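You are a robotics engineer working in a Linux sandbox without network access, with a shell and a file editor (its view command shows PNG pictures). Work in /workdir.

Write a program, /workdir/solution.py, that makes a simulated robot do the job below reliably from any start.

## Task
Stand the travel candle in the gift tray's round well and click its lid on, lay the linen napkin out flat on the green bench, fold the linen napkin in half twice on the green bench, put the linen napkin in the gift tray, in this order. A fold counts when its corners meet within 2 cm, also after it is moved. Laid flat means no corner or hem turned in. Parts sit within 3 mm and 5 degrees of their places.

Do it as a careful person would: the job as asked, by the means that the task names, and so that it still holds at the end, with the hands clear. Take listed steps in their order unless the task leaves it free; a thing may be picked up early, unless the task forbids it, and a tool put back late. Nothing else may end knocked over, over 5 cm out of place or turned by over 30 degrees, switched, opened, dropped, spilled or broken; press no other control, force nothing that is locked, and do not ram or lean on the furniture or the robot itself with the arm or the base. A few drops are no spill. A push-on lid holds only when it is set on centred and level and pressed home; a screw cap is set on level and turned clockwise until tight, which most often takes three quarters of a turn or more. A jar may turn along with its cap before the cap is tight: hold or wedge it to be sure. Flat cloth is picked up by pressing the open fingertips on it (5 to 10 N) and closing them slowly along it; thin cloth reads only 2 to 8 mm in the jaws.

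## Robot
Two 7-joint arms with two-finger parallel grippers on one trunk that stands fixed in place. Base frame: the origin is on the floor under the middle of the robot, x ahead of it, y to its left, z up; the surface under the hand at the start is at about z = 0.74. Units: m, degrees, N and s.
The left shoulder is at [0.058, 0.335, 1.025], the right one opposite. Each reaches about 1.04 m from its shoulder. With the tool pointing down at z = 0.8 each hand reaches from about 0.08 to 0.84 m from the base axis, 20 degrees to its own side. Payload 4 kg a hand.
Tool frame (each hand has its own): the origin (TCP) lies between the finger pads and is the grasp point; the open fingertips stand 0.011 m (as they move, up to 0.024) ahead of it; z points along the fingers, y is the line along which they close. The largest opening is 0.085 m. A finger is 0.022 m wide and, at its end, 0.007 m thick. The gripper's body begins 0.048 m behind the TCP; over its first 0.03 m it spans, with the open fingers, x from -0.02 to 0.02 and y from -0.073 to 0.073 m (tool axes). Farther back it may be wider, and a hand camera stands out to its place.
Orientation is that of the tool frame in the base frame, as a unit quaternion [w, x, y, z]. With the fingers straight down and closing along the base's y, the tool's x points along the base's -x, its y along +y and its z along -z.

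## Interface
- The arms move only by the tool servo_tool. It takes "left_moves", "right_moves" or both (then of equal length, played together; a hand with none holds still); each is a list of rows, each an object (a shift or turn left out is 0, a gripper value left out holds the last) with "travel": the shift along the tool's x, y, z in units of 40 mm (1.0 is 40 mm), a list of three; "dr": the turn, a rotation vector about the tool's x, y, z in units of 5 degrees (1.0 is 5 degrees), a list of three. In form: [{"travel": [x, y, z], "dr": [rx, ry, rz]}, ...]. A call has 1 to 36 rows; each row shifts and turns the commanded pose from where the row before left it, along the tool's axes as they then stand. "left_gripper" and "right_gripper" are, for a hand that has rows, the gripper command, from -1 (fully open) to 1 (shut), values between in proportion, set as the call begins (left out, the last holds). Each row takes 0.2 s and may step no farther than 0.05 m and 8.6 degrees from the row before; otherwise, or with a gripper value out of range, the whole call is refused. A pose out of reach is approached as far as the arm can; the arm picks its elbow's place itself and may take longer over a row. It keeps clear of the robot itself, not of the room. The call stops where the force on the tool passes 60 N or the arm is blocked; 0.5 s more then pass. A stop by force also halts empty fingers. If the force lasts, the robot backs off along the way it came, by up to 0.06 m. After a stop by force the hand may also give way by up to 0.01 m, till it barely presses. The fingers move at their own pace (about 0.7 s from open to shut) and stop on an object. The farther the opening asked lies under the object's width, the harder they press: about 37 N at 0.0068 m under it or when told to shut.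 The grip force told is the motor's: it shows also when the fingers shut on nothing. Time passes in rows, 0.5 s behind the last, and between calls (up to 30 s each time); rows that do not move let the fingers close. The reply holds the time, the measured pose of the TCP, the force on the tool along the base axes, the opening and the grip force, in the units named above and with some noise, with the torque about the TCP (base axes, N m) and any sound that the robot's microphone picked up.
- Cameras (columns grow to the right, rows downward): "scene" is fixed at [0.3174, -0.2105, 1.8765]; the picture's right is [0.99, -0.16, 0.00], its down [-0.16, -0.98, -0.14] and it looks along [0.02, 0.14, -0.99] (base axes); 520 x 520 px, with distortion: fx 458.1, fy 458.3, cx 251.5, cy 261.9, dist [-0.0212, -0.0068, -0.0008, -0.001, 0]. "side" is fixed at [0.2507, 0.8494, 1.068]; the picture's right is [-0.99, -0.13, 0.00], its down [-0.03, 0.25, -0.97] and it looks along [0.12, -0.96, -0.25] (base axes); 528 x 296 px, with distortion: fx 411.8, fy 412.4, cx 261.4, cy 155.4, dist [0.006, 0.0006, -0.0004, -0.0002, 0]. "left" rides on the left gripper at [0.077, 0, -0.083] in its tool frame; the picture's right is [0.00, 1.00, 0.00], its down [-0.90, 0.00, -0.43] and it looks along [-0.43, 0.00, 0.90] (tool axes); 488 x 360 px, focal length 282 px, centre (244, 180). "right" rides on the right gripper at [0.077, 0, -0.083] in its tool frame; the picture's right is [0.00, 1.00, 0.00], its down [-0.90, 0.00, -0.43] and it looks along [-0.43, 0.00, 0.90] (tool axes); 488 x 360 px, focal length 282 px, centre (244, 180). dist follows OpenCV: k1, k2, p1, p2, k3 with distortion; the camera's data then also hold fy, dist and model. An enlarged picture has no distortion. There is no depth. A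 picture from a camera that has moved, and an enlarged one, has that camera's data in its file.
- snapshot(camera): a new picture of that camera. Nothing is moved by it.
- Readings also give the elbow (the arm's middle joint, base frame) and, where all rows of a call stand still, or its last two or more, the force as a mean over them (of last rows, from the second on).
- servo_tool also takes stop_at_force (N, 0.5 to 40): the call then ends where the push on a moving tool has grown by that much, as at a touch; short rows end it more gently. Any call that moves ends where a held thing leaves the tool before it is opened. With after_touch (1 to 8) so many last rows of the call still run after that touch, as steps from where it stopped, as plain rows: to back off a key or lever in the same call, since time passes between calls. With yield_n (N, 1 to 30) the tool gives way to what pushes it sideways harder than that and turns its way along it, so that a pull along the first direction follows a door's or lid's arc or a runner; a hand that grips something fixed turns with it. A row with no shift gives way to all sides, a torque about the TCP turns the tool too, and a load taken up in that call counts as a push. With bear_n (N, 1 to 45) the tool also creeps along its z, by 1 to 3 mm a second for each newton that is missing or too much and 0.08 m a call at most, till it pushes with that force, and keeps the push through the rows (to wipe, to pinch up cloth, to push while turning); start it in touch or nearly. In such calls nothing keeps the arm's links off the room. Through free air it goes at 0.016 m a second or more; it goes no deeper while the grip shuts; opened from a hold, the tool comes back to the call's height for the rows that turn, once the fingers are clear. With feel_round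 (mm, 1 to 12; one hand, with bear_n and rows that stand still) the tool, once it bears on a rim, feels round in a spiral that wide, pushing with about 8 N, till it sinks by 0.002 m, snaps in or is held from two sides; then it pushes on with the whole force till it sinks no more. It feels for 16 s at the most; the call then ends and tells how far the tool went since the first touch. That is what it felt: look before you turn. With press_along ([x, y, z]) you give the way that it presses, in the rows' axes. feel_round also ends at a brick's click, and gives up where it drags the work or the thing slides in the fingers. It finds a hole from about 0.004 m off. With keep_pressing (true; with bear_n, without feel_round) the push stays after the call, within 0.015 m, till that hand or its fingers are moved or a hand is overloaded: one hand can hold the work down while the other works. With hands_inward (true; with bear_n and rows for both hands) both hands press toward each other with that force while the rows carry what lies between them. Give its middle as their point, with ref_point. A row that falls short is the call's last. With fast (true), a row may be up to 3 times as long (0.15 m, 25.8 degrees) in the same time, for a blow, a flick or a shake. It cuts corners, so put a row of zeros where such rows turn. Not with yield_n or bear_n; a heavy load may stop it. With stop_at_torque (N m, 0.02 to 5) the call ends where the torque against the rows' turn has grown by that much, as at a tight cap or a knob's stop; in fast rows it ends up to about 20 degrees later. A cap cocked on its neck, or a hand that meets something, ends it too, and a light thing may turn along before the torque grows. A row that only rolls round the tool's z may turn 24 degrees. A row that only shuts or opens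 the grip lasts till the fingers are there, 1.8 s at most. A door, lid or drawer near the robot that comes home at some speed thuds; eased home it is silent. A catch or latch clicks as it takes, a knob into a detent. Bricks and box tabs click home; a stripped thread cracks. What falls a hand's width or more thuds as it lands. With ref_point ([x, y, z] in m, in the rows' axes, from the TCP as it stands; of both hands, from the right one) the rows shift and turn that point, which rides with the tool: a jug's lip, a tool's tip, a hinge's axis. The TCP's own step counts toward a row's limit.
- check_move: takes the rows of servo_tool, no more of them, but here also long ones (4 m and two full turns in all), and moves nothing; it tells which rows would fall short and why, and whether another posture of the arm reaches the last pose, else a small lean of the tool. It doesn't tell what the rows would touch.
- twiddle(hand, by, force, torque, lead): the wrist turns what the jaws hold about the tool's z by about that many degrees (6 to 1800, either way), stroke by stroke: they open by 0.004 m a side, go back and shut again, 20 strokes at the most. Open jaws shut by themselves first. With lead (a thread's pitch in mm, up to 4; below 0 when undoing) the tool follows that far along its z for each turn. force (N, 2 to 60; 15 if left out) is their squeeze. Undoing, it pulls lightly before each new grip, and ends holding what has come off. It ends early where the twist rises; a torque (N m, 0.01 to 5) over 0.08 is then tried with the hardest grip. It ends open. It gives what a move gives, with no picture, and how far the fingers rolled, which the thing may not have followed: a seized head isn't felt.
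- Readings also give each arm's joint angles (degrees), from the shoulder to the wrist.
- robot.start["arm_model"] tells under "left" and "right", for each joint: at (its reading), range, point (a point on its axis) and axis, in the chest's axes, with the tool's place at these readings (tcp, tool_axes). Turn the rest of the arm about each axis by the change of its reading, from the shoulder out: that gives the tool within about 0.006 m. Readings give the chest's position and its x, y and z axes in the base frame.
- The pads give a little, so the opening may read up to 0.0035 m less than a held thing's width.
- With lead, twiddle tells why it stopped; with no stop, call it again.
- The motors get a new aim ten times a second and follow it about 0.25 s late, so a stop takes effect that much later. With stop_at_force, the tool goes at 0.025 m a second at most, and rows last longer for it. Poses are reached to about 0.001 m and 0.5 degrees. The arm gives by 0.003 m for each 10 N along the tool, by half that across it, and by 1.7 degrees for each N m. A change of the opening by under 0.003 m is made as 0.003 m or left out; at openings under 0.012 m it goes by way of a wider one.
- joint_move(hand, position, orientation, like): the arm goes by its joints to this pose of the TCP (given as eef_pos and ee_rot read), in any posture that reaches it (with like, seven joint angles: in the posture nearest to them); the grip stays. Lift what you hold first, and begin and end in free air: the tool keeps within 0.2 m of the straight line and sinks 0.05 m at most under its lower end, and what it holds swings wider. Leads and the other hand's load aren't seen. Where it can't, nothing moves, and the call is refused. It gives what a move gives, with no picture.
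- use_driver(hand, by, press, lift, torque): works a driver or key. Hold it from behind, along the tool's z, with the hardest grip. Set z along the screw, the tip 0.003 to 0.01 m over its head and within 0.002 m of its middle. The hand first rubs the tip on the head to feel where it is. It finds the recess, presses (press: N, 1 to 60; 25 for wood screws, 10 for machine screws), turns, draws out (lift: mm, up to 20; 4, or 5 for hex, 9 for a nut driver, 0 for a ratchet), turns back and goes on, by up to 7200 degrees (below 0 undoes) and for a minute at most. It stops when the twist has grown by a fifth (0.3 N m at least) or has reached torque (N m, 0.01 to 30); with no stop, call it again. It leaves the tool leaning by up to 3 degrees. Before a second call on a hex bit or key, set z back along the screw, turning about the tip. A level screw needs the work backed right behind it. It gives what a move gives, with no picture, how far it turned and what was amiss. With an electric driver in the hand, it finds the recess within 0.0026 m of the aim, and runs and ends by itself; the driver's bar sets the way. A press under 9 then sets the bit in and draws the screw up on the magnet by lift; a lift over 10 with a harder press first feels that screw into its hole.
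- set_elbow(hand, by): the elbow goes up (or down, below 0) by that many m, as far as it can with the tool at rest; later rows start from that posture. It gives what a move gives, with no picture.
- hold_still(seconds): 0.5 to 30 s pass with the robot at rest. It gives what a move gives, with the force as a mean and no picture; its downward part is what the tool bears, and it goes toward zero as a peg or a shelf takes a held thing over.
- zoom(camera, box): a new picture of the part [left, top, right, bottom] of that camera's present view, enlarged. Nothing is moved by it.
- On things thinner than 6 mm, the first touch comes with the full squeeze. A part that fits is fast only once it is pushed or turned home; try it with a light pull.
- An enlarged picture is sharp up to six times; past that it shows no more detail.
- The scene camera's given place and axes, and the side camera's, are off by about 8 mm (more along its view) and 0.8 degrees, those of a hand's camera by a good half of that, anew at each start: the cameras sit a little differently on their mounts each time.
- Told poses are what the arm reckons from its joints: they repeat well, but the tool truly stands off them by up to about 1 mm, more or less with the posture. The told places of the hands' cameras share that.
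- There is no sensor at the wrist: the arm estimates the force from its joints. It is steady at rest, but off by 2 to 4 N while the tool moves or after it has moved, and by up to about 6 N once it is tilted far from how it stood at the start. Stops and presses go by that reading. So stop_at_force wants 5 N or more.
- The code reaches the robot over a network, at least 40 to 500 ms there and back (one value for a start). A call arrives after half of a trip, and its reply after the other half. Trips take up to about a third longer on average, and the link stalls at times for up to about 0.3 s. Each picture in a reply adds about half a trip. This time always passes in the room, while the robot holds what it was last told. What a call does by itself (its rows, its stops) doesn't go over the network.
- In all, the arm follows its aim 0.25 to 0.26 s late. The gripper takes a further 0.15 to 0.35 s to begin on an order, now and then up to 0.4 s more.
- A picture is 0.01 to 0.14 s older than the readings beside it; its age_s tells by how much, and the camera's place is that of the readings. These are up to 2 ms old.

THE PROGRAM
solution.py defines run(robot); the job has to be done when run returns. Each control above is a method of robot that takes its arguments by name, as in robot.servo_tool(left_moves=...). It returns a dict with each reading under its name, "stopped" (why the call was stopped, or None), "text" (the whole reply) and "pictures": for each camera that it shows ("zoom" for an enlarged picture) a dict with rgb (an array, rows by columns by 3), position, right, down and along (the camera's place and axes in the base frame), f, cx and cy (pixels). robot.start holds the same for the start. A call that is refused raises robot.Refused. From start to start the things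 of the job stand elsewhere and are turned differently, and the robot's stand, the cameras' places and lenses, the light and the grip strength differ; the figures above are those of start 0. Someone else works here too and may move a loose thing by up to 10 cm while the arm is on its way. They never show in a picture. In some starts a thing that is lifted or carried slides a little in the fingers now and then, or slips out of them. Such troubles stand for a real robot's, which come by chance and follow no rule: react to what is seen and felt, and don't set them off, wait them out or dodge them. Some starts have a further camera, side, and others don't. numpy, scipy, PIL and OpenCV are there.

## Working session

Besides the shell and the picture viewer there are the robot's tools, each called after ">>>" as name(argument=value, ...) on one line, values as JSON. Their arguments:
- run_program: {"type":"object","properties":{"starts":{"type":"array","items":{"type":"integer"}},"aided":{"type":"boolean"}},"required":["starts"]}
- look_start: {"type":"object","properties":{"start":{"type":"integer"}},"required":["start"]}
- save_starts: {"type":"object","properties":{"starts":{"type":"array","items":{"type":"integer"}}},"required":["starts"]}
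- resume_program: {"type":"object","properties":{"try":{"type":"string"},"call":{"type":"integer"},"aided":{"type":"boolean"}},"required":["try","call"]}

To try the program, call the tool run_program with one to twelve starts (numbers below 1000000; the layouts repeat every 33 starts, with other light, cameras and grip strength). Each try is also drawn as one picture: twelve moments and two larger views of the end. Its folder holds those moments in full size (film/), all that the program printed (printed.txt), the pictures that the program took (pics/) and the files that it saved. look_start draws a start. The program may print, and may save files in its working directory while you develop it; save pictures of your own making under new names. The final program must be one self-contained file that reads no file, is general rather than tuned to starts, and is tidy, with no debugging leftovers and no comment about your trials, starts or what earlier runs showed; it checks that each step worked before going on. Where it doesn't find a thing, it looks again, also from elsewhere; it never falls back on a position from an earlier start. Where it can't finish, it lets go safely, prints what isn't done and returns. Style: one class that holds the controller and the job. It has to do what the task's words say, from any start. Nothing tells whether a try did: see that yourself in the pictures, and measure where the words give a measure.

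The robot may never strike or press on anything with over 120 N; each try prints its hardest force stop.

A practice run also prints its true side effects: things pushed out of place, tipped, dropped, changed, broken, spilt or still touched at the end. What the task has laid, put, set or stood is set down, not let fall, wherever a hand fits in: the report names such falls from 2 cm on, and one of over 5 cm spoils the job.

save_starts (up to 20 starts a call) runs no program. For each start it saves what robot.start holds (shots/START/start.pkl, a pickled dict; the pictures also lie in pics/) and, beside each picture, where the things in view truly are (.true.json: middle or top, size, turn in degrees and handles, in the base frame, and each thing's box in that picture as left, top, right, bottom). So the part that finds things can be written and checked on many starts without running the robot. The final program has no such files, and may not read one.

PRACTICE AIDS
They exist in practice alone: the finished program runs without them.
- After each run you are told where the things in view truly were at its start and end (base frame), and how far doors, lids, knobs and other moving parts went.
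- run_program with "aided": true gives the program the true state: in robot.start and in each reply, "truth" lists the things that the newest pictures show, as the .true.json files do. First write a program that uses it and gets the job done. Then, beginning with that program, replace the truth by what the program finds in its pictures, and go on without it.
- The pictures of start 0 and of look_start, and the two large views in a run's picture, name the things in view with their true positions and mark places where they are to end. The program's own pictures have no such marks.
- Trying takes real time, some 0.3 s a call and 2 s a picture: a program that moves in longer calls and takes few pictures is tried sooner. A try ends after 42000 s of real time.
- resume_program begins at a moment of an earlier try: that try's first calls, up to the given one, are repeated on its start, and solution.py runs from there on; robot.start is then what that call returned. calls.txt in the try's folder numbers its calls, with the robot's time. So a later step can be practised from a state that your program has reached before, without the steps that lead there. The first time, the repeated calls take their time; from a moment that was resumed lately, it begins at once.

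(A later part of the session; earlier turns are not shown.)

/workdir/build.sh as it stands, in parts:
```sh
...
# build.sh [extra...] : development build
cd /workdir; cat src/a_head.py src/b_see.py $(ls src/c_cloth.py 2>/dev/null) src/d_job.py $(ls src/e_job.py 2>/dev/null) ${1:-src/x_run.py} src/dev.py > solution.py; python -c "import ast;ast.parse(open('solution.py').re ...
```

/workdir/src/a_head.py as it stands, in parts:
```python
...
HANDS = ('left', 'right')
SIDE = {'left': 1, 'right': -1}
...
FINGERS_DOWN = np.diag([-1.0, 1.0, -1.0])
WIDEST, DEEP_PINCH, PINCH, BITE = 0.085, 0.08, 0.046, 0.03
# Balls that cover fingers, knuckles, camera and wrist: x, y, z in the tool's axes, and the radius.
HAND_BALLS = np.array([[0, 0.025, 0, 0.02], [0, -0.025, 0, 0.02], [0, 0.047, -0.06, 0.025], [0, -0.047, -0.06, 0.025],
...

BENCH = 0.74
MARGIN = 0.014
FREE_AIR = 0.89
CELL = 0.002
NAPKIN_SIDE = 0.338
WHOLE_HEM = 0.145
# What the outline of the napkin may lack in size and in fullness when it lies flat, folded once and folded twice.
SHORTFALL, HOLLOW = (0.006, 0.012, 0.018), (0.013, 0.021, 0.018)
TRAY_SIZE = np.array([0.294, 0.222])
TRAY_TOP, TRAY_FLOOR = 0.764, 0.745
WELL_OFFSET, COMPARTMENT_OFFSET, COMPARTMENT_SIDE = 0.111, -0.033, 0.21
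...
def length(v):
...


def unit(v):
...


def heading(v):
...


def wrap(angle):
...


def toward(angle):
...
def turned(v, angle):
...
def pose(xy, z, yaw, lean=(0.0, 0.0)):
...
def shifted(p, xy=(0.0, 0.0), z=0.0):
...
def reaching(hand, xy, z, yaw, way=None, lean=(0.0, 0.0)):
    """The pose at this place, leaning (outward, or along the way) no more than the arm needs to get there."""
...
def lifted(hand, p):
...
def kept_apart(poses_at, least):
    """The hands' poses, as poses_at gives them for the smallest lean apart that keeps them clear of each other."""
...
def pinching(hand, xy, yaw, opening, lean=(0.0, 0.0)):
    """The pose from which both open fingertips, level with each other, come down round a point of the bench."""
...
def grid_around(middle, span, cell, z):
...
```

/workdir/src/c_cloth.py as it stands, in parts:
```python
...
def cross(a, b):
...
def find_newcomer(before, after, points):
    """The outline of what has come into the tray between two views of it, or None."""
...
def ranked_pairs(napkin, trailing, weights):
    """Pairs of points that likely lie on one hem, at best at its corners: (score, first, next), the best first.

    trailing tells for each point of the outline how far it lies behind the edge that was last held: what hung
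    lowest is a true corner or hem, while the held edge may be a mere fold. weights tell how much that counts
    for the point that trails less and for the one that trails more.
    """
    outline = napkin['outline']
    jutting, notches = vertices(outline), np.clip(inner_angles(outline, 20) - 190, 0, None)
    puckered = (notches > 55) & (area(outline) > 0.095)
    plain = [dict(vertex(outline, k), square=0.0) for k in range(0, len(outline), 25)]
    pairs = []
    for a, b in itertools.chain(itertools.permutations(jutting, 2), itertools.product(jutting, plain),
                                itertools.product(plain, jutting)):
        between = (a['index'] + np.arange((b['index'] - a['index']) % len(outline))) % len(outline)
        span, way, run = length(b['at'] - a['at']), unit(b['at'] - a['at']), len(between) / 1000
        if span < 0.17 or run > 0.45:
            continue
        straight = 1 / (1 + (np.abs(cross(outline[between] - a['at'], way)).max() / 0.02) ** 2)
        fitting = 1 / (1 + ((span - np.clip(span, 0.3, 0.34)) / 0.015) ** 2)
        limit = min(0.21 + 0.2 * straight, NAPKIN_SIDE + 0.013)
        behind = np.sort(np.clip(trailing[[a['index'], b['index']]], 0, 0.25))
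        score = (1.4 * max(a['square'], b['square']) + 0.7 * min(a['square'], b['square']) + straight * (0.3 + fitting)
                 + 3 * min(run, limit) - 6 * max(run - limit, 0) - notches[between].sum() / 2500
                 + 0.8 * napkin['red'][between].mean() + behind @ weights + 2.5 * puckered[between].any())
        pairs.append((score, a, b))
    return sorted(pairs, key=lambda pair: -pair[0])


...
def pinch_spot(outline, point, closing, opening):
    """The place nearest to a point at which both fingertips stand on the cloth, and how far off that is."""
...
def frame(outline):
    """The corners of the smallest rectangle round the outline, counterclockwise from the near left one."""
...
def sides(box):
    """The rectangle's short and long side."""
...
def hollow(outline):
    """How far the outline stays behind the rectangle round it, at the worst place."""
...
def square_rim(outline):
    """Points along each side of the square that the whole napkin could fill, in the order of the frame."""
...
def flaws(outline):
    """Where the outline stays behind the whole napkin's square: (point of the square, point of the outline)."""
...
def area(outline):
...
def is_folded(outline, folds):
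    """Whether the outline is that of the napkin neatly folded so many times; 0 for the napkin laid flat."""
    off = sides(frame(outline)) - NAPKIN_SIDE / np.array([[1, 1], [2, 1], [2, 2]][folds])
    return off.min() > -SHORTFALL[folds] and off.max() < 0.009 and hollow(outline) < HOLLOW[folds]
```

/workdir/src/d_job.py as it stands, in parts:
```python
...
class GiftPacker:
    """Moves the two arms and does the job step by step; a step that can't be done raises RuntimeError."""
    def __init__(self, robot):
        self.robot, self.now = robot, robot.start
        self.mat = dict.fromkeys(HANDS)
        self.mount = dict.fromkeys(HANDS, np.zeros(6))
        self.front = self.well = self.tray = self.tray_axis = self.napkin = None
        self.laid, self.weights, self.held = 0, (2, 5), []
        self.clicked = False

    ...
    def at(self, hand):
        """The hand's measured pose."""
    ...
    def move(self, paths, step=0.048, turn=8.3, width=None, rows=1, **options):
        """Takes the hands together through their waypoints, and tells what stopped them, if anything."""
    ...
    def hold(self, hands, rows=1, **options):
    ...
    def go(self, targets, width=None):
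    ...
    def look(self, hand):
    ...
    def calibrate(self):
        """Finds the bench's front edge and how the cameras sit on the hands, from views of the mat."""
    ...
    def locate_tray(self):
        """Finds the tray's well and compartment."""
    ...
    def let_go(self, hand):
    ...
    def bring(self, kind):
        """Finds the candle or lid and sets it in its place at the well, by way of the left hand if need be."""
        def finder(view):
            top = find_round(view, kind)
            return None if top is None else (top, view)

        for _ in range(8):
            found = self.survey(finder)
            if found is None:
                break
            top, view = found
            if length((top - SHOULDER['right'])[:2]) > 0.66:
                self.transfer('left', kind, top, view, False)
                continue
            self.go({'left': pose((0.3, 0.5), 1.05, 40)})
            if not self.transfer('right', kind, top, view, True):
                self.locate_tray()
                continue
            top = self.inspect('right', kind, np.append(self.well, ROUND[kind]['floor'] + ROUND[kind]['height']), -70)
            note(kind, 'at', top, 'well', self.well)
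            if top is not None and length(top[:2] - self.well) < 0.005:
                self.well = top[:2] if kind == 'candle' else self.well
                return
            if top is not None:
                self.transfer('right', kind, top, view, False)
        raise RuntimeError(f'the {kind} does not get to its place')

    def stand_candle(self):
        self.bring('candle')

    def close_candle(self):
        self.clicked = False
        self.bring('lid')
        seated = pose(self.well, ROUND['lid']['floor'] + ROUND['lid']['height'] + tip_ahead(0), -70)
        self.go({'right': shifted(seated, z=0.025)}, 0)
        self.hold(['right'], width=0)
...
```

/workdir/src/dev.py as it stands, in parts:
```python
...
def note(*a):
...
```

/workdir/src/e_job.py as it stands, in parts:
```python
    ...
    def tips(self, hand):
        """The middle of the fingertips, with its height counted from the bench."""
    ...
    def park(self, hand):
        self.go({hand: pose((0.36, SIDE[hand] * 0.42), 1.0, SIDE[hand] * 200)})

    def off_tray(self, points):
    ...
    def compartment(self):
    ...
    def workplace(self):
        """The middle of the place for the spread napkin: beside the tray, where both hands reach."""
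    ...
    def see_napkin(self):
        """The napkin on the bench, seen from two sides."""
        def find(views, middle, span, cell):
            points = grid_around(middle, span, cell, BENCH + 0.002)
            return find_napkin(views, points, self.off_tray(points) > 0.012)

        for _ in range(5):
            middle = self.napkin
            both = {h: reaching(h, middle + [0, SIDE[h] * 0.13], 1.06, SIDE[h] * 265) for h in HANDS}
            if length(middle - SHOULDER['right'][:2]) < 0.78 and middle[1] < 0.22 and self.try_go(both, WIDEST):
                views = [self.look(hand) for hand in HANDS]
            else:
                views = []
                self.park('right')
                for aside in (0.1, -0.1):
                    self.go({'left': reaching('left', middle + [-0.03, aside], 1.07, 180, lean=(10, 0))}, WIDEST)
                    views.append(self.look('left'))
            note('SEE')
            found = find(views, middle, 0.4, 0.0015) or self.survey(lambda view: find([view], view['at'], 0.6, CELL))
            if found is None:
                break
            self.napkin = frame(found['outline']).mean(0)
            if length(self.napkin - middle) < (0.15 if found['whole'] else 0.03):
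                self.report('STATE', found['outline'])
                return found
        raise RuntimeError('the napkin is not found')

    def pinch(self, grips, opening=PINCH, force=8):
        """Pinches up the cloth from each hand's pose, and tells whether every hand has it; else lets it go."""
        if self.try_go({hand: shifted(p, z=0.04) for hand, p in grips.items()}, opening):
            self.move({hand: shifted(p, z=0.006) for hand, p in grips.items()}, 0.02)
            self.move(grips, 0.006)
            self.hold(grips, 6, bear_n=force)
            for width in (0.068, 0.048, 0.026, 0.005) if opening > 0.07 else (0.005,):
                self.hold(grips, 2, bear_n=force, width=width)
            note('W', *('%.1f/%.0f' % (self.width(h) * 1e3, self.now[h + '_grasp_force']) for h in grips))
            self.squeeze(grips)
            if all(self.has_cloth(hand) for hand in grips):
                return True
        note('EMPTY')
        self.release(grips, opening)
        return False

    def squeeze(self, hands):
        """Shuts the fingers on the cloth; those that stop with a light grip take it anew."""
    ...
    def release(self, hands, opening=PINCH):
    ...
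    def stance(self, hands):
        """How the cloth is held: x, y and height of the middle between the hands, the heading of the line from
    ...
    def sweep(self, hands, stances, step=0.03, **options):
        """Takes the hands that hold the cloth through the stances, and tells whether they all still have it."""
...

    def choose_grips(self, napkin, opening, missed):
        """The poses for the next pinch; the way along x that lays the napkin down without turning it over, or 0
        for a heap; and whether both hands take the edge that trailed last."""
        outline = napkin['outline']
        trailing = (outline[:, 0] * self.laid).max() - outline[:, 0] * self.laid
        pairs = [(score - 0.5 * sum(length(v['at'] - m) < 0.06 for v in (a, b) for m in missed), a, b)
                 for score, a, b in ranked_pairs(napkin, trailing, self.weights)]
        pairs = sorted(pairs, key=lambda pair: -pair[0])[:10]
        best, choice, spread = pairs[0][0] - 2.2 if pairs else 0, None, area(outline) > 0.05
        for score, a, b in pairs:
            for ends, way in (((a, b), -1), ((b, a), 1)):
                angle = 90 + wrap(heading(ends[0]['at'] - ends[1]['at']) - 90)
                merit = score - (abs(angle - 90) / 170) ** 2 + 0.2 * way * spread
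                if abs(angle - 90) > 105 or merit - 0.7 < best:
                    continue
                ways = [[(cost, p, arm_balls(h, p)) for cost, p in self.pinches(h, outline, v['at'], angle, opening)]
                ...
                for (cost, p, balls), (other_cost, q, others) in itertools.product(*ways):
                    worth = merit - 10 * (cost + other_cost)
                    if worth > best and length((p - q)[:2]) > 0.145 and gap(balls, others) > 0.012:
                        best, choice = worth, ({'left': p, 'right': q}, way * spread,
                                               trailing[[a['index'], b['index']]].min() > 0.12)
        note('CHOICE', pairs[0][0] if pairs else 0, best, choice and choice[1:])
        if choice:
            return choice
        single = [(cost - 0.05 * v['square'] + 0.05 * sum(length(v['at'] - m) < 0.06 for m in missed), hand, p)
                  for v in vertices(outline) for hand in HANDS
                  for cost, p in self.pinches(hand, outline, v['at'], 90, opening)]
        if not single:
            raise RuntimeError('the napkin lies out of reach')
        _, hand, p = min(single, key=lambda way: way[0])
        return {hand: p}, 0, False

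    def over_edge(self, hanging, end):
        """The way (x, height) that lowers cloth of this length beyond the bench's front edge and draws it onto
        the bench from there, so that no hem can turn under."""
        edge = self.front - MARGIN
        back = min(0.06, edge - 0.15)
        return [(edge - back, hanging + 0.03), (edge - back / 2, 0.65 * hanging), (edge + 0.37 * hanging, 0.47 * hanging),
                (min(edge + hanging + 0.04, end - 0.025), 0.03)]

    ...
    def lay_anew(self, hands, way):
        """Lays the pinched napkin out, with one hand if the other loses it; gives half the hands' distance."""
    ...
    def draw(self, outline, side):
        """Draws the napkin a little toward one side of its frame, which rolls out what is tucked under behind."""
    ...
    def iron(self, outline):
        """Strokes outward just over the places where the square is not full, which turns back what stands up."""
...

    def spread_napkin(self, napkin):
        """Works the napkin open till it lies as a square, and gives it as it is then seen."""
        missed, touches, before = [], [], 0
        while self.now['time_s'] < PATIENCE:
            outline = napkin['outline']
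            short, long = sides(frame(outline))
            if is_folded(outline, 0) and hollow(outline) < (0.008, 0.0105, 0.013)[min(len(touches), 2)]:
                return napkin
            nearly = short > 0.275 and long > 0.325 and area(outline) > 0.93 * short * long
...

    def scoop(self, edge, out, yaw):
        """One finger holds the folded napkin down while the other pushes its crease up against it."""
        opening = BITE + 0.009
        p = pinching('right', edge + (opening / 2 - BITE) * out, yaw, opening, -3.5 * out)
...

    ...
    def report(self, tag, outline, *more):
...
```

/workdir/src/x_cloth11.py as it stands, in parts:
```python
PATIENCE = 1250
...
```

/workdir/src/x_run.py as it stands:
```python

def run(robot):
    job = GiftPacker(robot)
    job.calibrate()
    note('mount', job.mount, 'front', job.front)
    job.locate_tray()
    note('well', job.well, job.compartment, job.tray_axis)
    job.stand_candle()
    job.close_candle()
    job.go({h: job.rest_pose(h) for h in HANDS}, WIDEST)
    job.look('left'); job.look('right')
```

```bash
cd /workdir && cp src/e_job.py old/e_job_020.py && cp src/c_cloth.py old/c_cloth_020.py && cp src/a_head.py old/a_head_020.py && cp src/d_job.py old/d_job_020.py && python - <<'EOF'
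import re
def sub(path, pairs):
    s = open(path).read()
    for a, b in pairs:
        assert s.count(a) == 1, (path, a, s.count(a))
        s = s.replace(a, b)
    open(path, 'w').write(s)

sub('src/a_head.py', [
("WIDEST, DEEP_PINCH, PINCH, BITE = 0.085, 0.08, 0.046, 0.03\n",
 "# The widest opening, the opening from which cloth is pinched, and how far the fingers reach over a crease.\nWIDEST, PINCH, BITE = 0.085, 0.046, 0.03\n"),
("""BENCH = 0.74
MARGIN = 0.014
FREE_AIR = 0.89
CELL = 0.002
NAPKIN_SIDE = 0.338
WHOLE_HEM = 0.145
# What the outline of the napkin may lack in size and in fullness when it lies flat, folded once and folded twice.
SHORTFALL, HOLLOW = (0.006, 0.012, 0.018), (0.013, 0.021, 0.018)
""",
"""PATIENCE = 3300  # s after which no new attempt is begun
BENCH = 0.74
BENCH_RIM = 0.014  # from the bench's front edge to its green mat
FREE_AIR = 0.89  # a height of the TCP that is clear of all things on the bench
CELL = 0.002
NAPKIN_SIDE = 0.338
WHOLE_HEM = 0.145  # half the distance of two hands that hold a whole hem
OPENED = 0.095  # the area from which the napkin is no longer a heap
# By how much the outline of the napkin may be too small, too large and hollow: flat, folded once, folded twice.
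SHORTFALL, EXCESS, HOLLOW = (0.006, 0.012, 0.012), (0.009, 0.009, 0.007), (0.013, 0.021, 0.019)
"""),
])
sub('src/c_cloth.py', [
("    puckered = (notches > 55) & (area(outline) > 0.095)\n", "    opened = area(outline) > OPENED\n"),
("""        score = (1.4 * max(a['square'], b['square']) + 0.7 * min(a['square'], b['square']) + straight * (0.3 + fitting)
                 + 3 * min(run, limit) - 6 * max(run - limit, 0) - notches[between].sum() / 2500
                 + 0.8 * napkin['red'][between].mean() + behind @ weights + 2.5 * puckered[between].any())
""",
"""        puckered = notches[between].max() > 55 and behind[1] > 0.06
        score = (1.4 * max(a['square'], b['square']) + 0.7 * min(a['square'], b['square']) + straight * (0.3 + fitting)
                 + 3 * min(run, limit) - 6 * max(run - limit, 0) - notches[between].sum() / 2500 + behind @ weights
                 + (2.5 * puckered if opened else 0.8 * napkin['red'][between].mean()))
"""),
("""    for the point that trails less and for the one that trails more.
""", """    for the point that trails less and for the one that trails more. In a heap, a red stripe marks a hem; once
    the napkin is open, a puckered hem comes first, to be stretched.
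"""),
("off.max() < 0.009 and", "off.max() < EXCESS[folds] and"),
])
sub('src/d_job.py', [
("            note(kind, 'at', top, 'well', self.well)\n", ""),
("""        self.laid, self.weights, self.held = 0, (2, 5), []
""", """        # The way along x in which the napkin was last laid out, and where the hands then let it go.
        self.laid, self.held = 0, []
"""),
("""    def stand_candle(self):
        self.bring('candle')

    def close_candle(self):
""", """    def stand_candle(self):
        self.calibrate()
        self.locate_tray()
        self.bring('candle')

    def close_candle(self):
        \"\"\"Sets the lid on the candle and presses it home with the shut fingertips.\"\"\"
"""),
])

s = open('src/e_job.py').read()
s = re.sub(r"^ *note\(.*\n", "", s, flags=re.M)
open('src/e_job.py', 'w').write(s)
sub('src/e_job.py', [
("                self.report('STATE', found['outline'])\n", ""),
("""            for width in (0.068, 0.048, 0.026, 0.005) if opening > 0.07 else (0.005,):
                self.hold(grips, 2, bear_n=force, width=width)
""", """            self.hold(grips, 2, bear_n=force, width=0.005)
"""),
("""        self.go({hand: pose((0.36, SIDE[hand] * 0.42), 1.0, SIDE[hand] * 200)})
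""", """        self.go({hand: pose((0.36, SIDE[hand] * 0.42), 1.0, SIDE[hand] * 200)})
"""),
("""    def choose_grips(self, napkin, opening, missed):
        \"\"\"The poses for the next pinch; the way along x that lays the napkin down without turning it over, or 0
        for a heap; and whether both hands take the edge that trailed last.\"\"\"
        outline = napkin['outline']
        trailing = (outline[:, 0] * self.laid).max() - outline[:, 0] * self.laid
        pairs = [(score - 0.5 * sum(length(v['at'] - m) < 0.06 for v in (a, b) for m in missed), a, b)
                 for score, a, b in ranked_pairs(napkin, trailing, self.weights)]
""", """    def choose_grips(self, napkin, opening, shunned, sideways):
        \"\"\"Where to pinch next: away from the shunned points and, if sideways, rather at a side of the last lay.

        Gives the hands' poses; the way along x that lays the napkin down without turning it over, or 0 for a
        heap; and whether both hands take the edge that trailed last.
        \"\"\"
        outline = napkin['outline']
        trailing = (outline[:, 0] * self.laid).max() - outline[:, 0] * self.laid
        weights = (0, 5) if area(outline) > OPENED else (-4, 5) if sideways else (2, 5)
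        pairs = [(score - 0.5 * sum(length(v['at'] - m) < 0.06 for v in (a, b) for m in shunned), a, b)
                 for score, a, b in ranked_pairs(napkin, trailing, weights)]
"""),
("sum(length(v['at'] - m) < 0.06 for m in missed), hand, p)", "sum(length(v['at'] - m) < 0.06 for m in shunned), hand, p)"),
("edge = self.front - MARGIN", "edge = self.front - BENCH_RIM"),
])
s = open('src/e_job.py').read()
i, j = s.index("    def spread_napkin"), s.index("    def scoop")
k = s.index("    def scoop"); 
new = '''    def touch_up(self, outline, touches):
        """Draws or irons a napkin that lies nearly flat, if that isn't among the touches yet; tells whether it did."""
        lacks = np.roll(cKDTree(outline).query(square_rim(outline))[0].mean(1), 2) + [0, 0, 0, 0.001]
        lacks[[side for side in touches if side != 'iron']] = 0
        if not touches or lacks.max() > 0.007:
            touches.append(int(lacks.argmax()) if touches else 2 if self.laid < 0 else 0)
            self.draw(outline, touches[-1])
        elif 'iron' not in touches and 0 < len(flaws(outline)) < 6:
            touches.append('iron')
            self.iron(outline)
        else:
            return False
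        return True

    def spread_napkin(self, napkin):
        """Works the napkin open till it lies as a full square, and gives its outline then."""
        missed, touches, before, sideways = [], [], 0, False
        while self.now['time_s'] < PATIENCE:
            outline = napkin['outline']
            if is_folded(outline, 0) and hollow(outline) < (0.008, 0.0105, HOLLOW[0])[min(len(touches), 2)]:
                return outline
            short, long = sides(frame(outline))
            nearly = short > 0.275 and long > 0.325 and area(outline) > 0.93 * short * long
            if not (nearly and self.touch_up(outline, touches)):
                opening, touches = PINCH + 0.008 * min(len(missed), 2), []
                stalled = self.held if not nearly and abs(area(outline) - before) < 0.004 else []
                grips, way, trailed = self.choose_grips(napkin, opening, missed + 2 * stalled, sideways)
                for hand in set(HANDS) - set(grips):
                    self.park(hand)
                if self.pinch(grips, opening):
                    half = self.lay_anew(grips, way)
                    missed, before, sideways = [], area(outline), way and trailed and half < WHOLE_HEM
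                else:
                    missed += [p[:2] for p in grips.values()]
            napkin = self.see_napkin()
        raise RuntimeError('the napkin does not come to lie flat')

    # --------------------------------------------------------------- folding and packing it

    def yaw_for(self, hand, angle):
        """The yaw, angle or its opposite, that has the camera outward or ahead."""
        return min(angle + np.arange(-540, 541, 180), key=lambda yaw: abs(SIDE[hand] * yaw - 210))

    def fold(self, grips, hems, force):
        """Pinches up the middle line, lifts it till both halves hang free, and lays them down to end at x = hems."""
        self.laid = 0
        if not self.pinch(grips, PINCH, force):
            return
        now, y, hanging = self.stance(HANDS), max(self.workplace()[1], 0.02), (NAPKIN_SIDE - PINCH) / 2
        half, end = now[4] - 0.002, hems + hanging
        lift = [(*now[:2], 0.1, now[3], half), (now[0] - 0.04, now[1], hanging + 0.034, now[3], half)]
        path = [(x, y, z, 90, half) for x, z in self.over_edge(hanging + 0.009, end) + [(end, 0.004)]]
        if self.sweep(HANDS, lift, 0.025) and self.sweep(HANDS, path[:1], 0.025) and self.sweep(HANDS, path[1:], 0.018):
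            self.sweep(HANDS, [(end + 0.032, *path[-1][1:])], 0.007, width=0.035)
            self.move({hand: lifted(hand, self.at(hand)) for hand in HANDS})
            self.napkin = np.array([hems + NAPKIN_SIDE / 4, y])
        else:
            self.lay_anew(HANDS, 0)

    def fold_once(self, outline):
        """Takes the middles of the left and the right hem."""
        box = frame(outline)
        ends = [box[[0, 3]].mean(0), box[[1, 2]].mean(0)]
        across = heading(ends[0] - ends[1])
        self.fold({hand: pinching(hand, end - SIDE[hand] * 0.012 * toward(across), self.yaw_for(hand, across), PINCH)
                   for hand, end in zip(HANDS, ends)}, max(self.front + 0.045, 0.39), 8)

    def fold_again(self, outline, force):
        """Takes the middles of the crease and of the hems; there the hand stands upright, to get both layers alike."""
        box = frame(outline)
        crease, hem = (outline[np.linalg.norm(outline - box[k].mean(0), axis=1).argmin()] for k in ([2, 3], [0, 1]))
        out = turned(unit(box[0] + box[3] - box[1] - box[2]), -90)
        crease, hem = (box.mean(0) + (end - box.mean(0)) @ out * out for end in (crease, hem))
        crease = hem + out * min(length(crease - hem), NAPKIN_SIDE / 2 + 0.002)
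        self.fold(kept_apart(lambda splay: {
            'left': pinching('left', crease - 0.013 * out, heading(out) + 180, PINCH, -splay * out),
            'right': pinching('right', hem + 0.0135 * out, heading(out) - 180, PINCH, 3 * out)}, 18),
            self.front + 0.05, force)

    def scoop(self, edge, out, yaw):
        """One finger holds the folded napkin down while the other pushes its crease up against it."""
        opening = BITE + 0.009
        p = pinching('right', edge + (opening / 2 - BITE) * out, yaw, opening, -3.5 * out)
        self.go({'right': shifted(p, z=0.04)}, opening)
        self.move({'right': shifted(p, z=0.012)}, 0.02)
        self.move({'right': shifted(p, z=0.002)}, 0.005)
        self.hold(['right'], 7, bear_n=8)
        start = self.at('right')
        for width in [*np.arange(opening - 0.008, 0.014, -0.007), 0.005]:
            xy = start[:2] - (opening - max(width, 0.008)) / 2 * out
            self.move({'right': shifted(self.at('right'), xy - self.at('right')[:2])}, rows=2, bear_n=8, width=width)
        self.squeeze(['right'])
        return self.width('right') > 0.0022

    def unscoop(self, out):
        """Sets the scooped crease down and lets it go, with the inner finger staying where it is."""
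        self.hold(['right'], 5, bear_n=5)
        for width in np.linspace(self.width('right'), 0.024, 3)[1:]:
            shift = (width - self.width('right')) / 2 * out
            self.move({'right': shifted(self.at('right'), shift)}, rows=2, bear_n=5, width=width)
        self.move({'right': lifted('right', self.at('right'))})

    def unfold(self, outline, corner, floor=BENCH):
        """Pinches the folded napkin at the corner where the hems meet and lays it out anew; tells whether it did."""
        box = frame(outline)
        out = unit(box[corner] - box.mean(0))
        spot = pinch_spot(outline, box[corner] - 0.04 * out, out, PINCH)[0]
        grip = pinching('right', spot, self.yaw_for('right', heading(out) + 90), PINCH)
        self.park('left')
        if not self.pinch({'right': shifted(grip, z=floor - BENCH + 0.002)}):
            return False
        self.lay_anew(['right'], 0)
        return True

    def look_into_tray(self):
        self.go({'right': reaching('right', self.compartment() - [0.03, 0], 1.0, -180, lean=(10, 0))}, WIDEST)
        return self.look('right')

    def see_in_tray(self, empty):
        """The outline of the napkin in the tray, given a view of the empty tray; or None."""
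        points = grid_around(self.compartment(), 0.16, 0.001, TRAY_FLOOR + 0.005)
        return find_newcomer(empty, self.look_into_tray(), points)

    def within_tray(self, outline):
        """The outline as far as it lies between the compartment's walls."""
        ways = np.array([self.tray_axis, turned(self.tray_axis, 90)])
        local = (outline - self.compartment()) @ ways.T
        return self.compartment() + np.clip(local, -COMPARTMENT_SIDE / 2, COMPARTMENT_SIDE / 2) @ ways

    def is_packed(self, outline):
        return is_folded(outline, 2) and np.abs(outline - self.within_tray(outline)).max() < 0.005

    def draw_into_tray(self, outline):
        """Draws the folded napkin by its crease over the rim into the tray; tells whether the hand got hold of it."""
        middle, way = self.compartment(), turned(self.tray_axis, 90)
        way, box = -np.sign(way[1]) * way, frame(outline)
        out = turned(unit(box[3] - box[2]), -90)
        edge = outline[np.linalg.norm(outline - box[2:].mean(0), axis=1).argmin()]
        turn, yaw, ahead = wrap(heading(way) - heading(out)), heading(out) - 90, NAPKIN_SIDE / 4 - BITE + 0.004
        if not self.scoop(edge, out, yaw):
            self.unscoop(out)
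            return False
        centre, gate, path = box.mean(0), middle - 0.19 * way, []
        bend = centre + out * cross(gate - centre, way) / cross(out, way)
        for t in np.linspace(0.1, 1, 10):
            on_curve, swung = (1 - t) ** 2 * centre + 2 * t * (1 - t) * bend + t ** 2 * gate, turn * min(1.3 * t, 1)
            path.append((*(on_curve + (ahead + 0.01) * turned(out, swung)), min(0.02 + 0.1 * t, 0.055), yaw + swung, 0))
        inward = [(*(middle + s * way), z, yaw + turn, 0)
                  for s, z in ((-0.06, 0.055), (0, 0.028), (ahead - 0.01, 0.014), (ahead, 0.013))]
        if self.sweep(['right'], path, 0.015) and self.sweep(['right'], inward, 0.015):
            self.unscoop(way)
        else:
            self.release(['right'])
        self.napkin = (centre + self.tips('right')[:2]) / 2
        return True

    def put_in_tray(self, outline):
        """Puts the folded napkin in the tray and tells whether it lies neatly there; if not, takes it out again."""
        self.park('left')
        self.locate_tray()
        empty = self.look_into_tray()
        outline = self.see_in_tray(empty) if self.draw_into_tray(outline) else None
        if outline is not None and self.is_packed(outline):
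            return True
        while outline is not None and self.now['time_s'] < PATIENCE:
            outline = None if self.unfold(self.within_tray(outline), 0, TRAY_FLOOR) else self.see_in_tray(empty)
        return False

    def pack_napkin(self):
        """Spreads the napkin, folds it twice and puts it in the tray; whatever comes out untidy is done anew."""
        self.napkin, folds = self.workplace() + [0.1, 0.3], 0
        while self.now['time_s'] < PATIENCE or folds:
            napkin = self.see_napkin()
            outline = napkin['outline']
            done = next((n for n in (folds, folds - 1) if n > 0 and is_folded(outline, n)), 0)
            if done == 2:
                if self.put_in_tray(outline):
                    return
            elif done == 1:
                self.fold_again(outline, 20 if folds == 1 else 12)
                folds = 2
            elif folds and not self.laid and sides(frame(outline))[1] < 0.26:
                self.unfold(outline, 1)
                folds = 0
            else:
                self.fold_once(self.spread_napkin(napkin))
                folds = 1
        raise RuntimeError('the napkin does not come to lie neatly folded in the tray')

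    # ------------------------------------------------------------------------- the whole job

    def stand_back(self):
        """Sets down whatever a hand still holds, and lifts the open hands clear."""
        for hand in HANDS:
            if self.width(hand) > 0.0005 and self.now[hand + '_grasp_force'] > 5:
                here = self.at(hand)
                self.move({hand: shifted(here, z=BENCH + 0.025 - here[2])}, 0.005, stop_at_force=6)
            self.let_go(hand)

    def run(self):
        steps = [('stand the candle in the well', self.stand_candle), ('click its lid on', self.close_candle),
                 ('lay the napkin flat, fold it twice and put it in the tray', self.pack_napkin)]
        for k, (_, step) in enumerate(steps):
            try:
                step()
            except (RuntimeError, self.robot.Refused) as trouble:
                print(f'Stopped: {trouble}. Not done: {"; ".join(name for name, _ in steps[k:])}.')
                self.stand_back()
                return
        print('The candle stands closed in the well, and the napkin lies folded in the tray.')
'''
open('src/e_job.py', 'w').write(s[:i] + new)
open('src/x_run.py', 'w').write('''

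def run(robot):
    GiftPacker(robot).run()
''')
EOF
grep -n "note\|report\|peek" src/[a-e]_*.py
```

```text
(no output)
```

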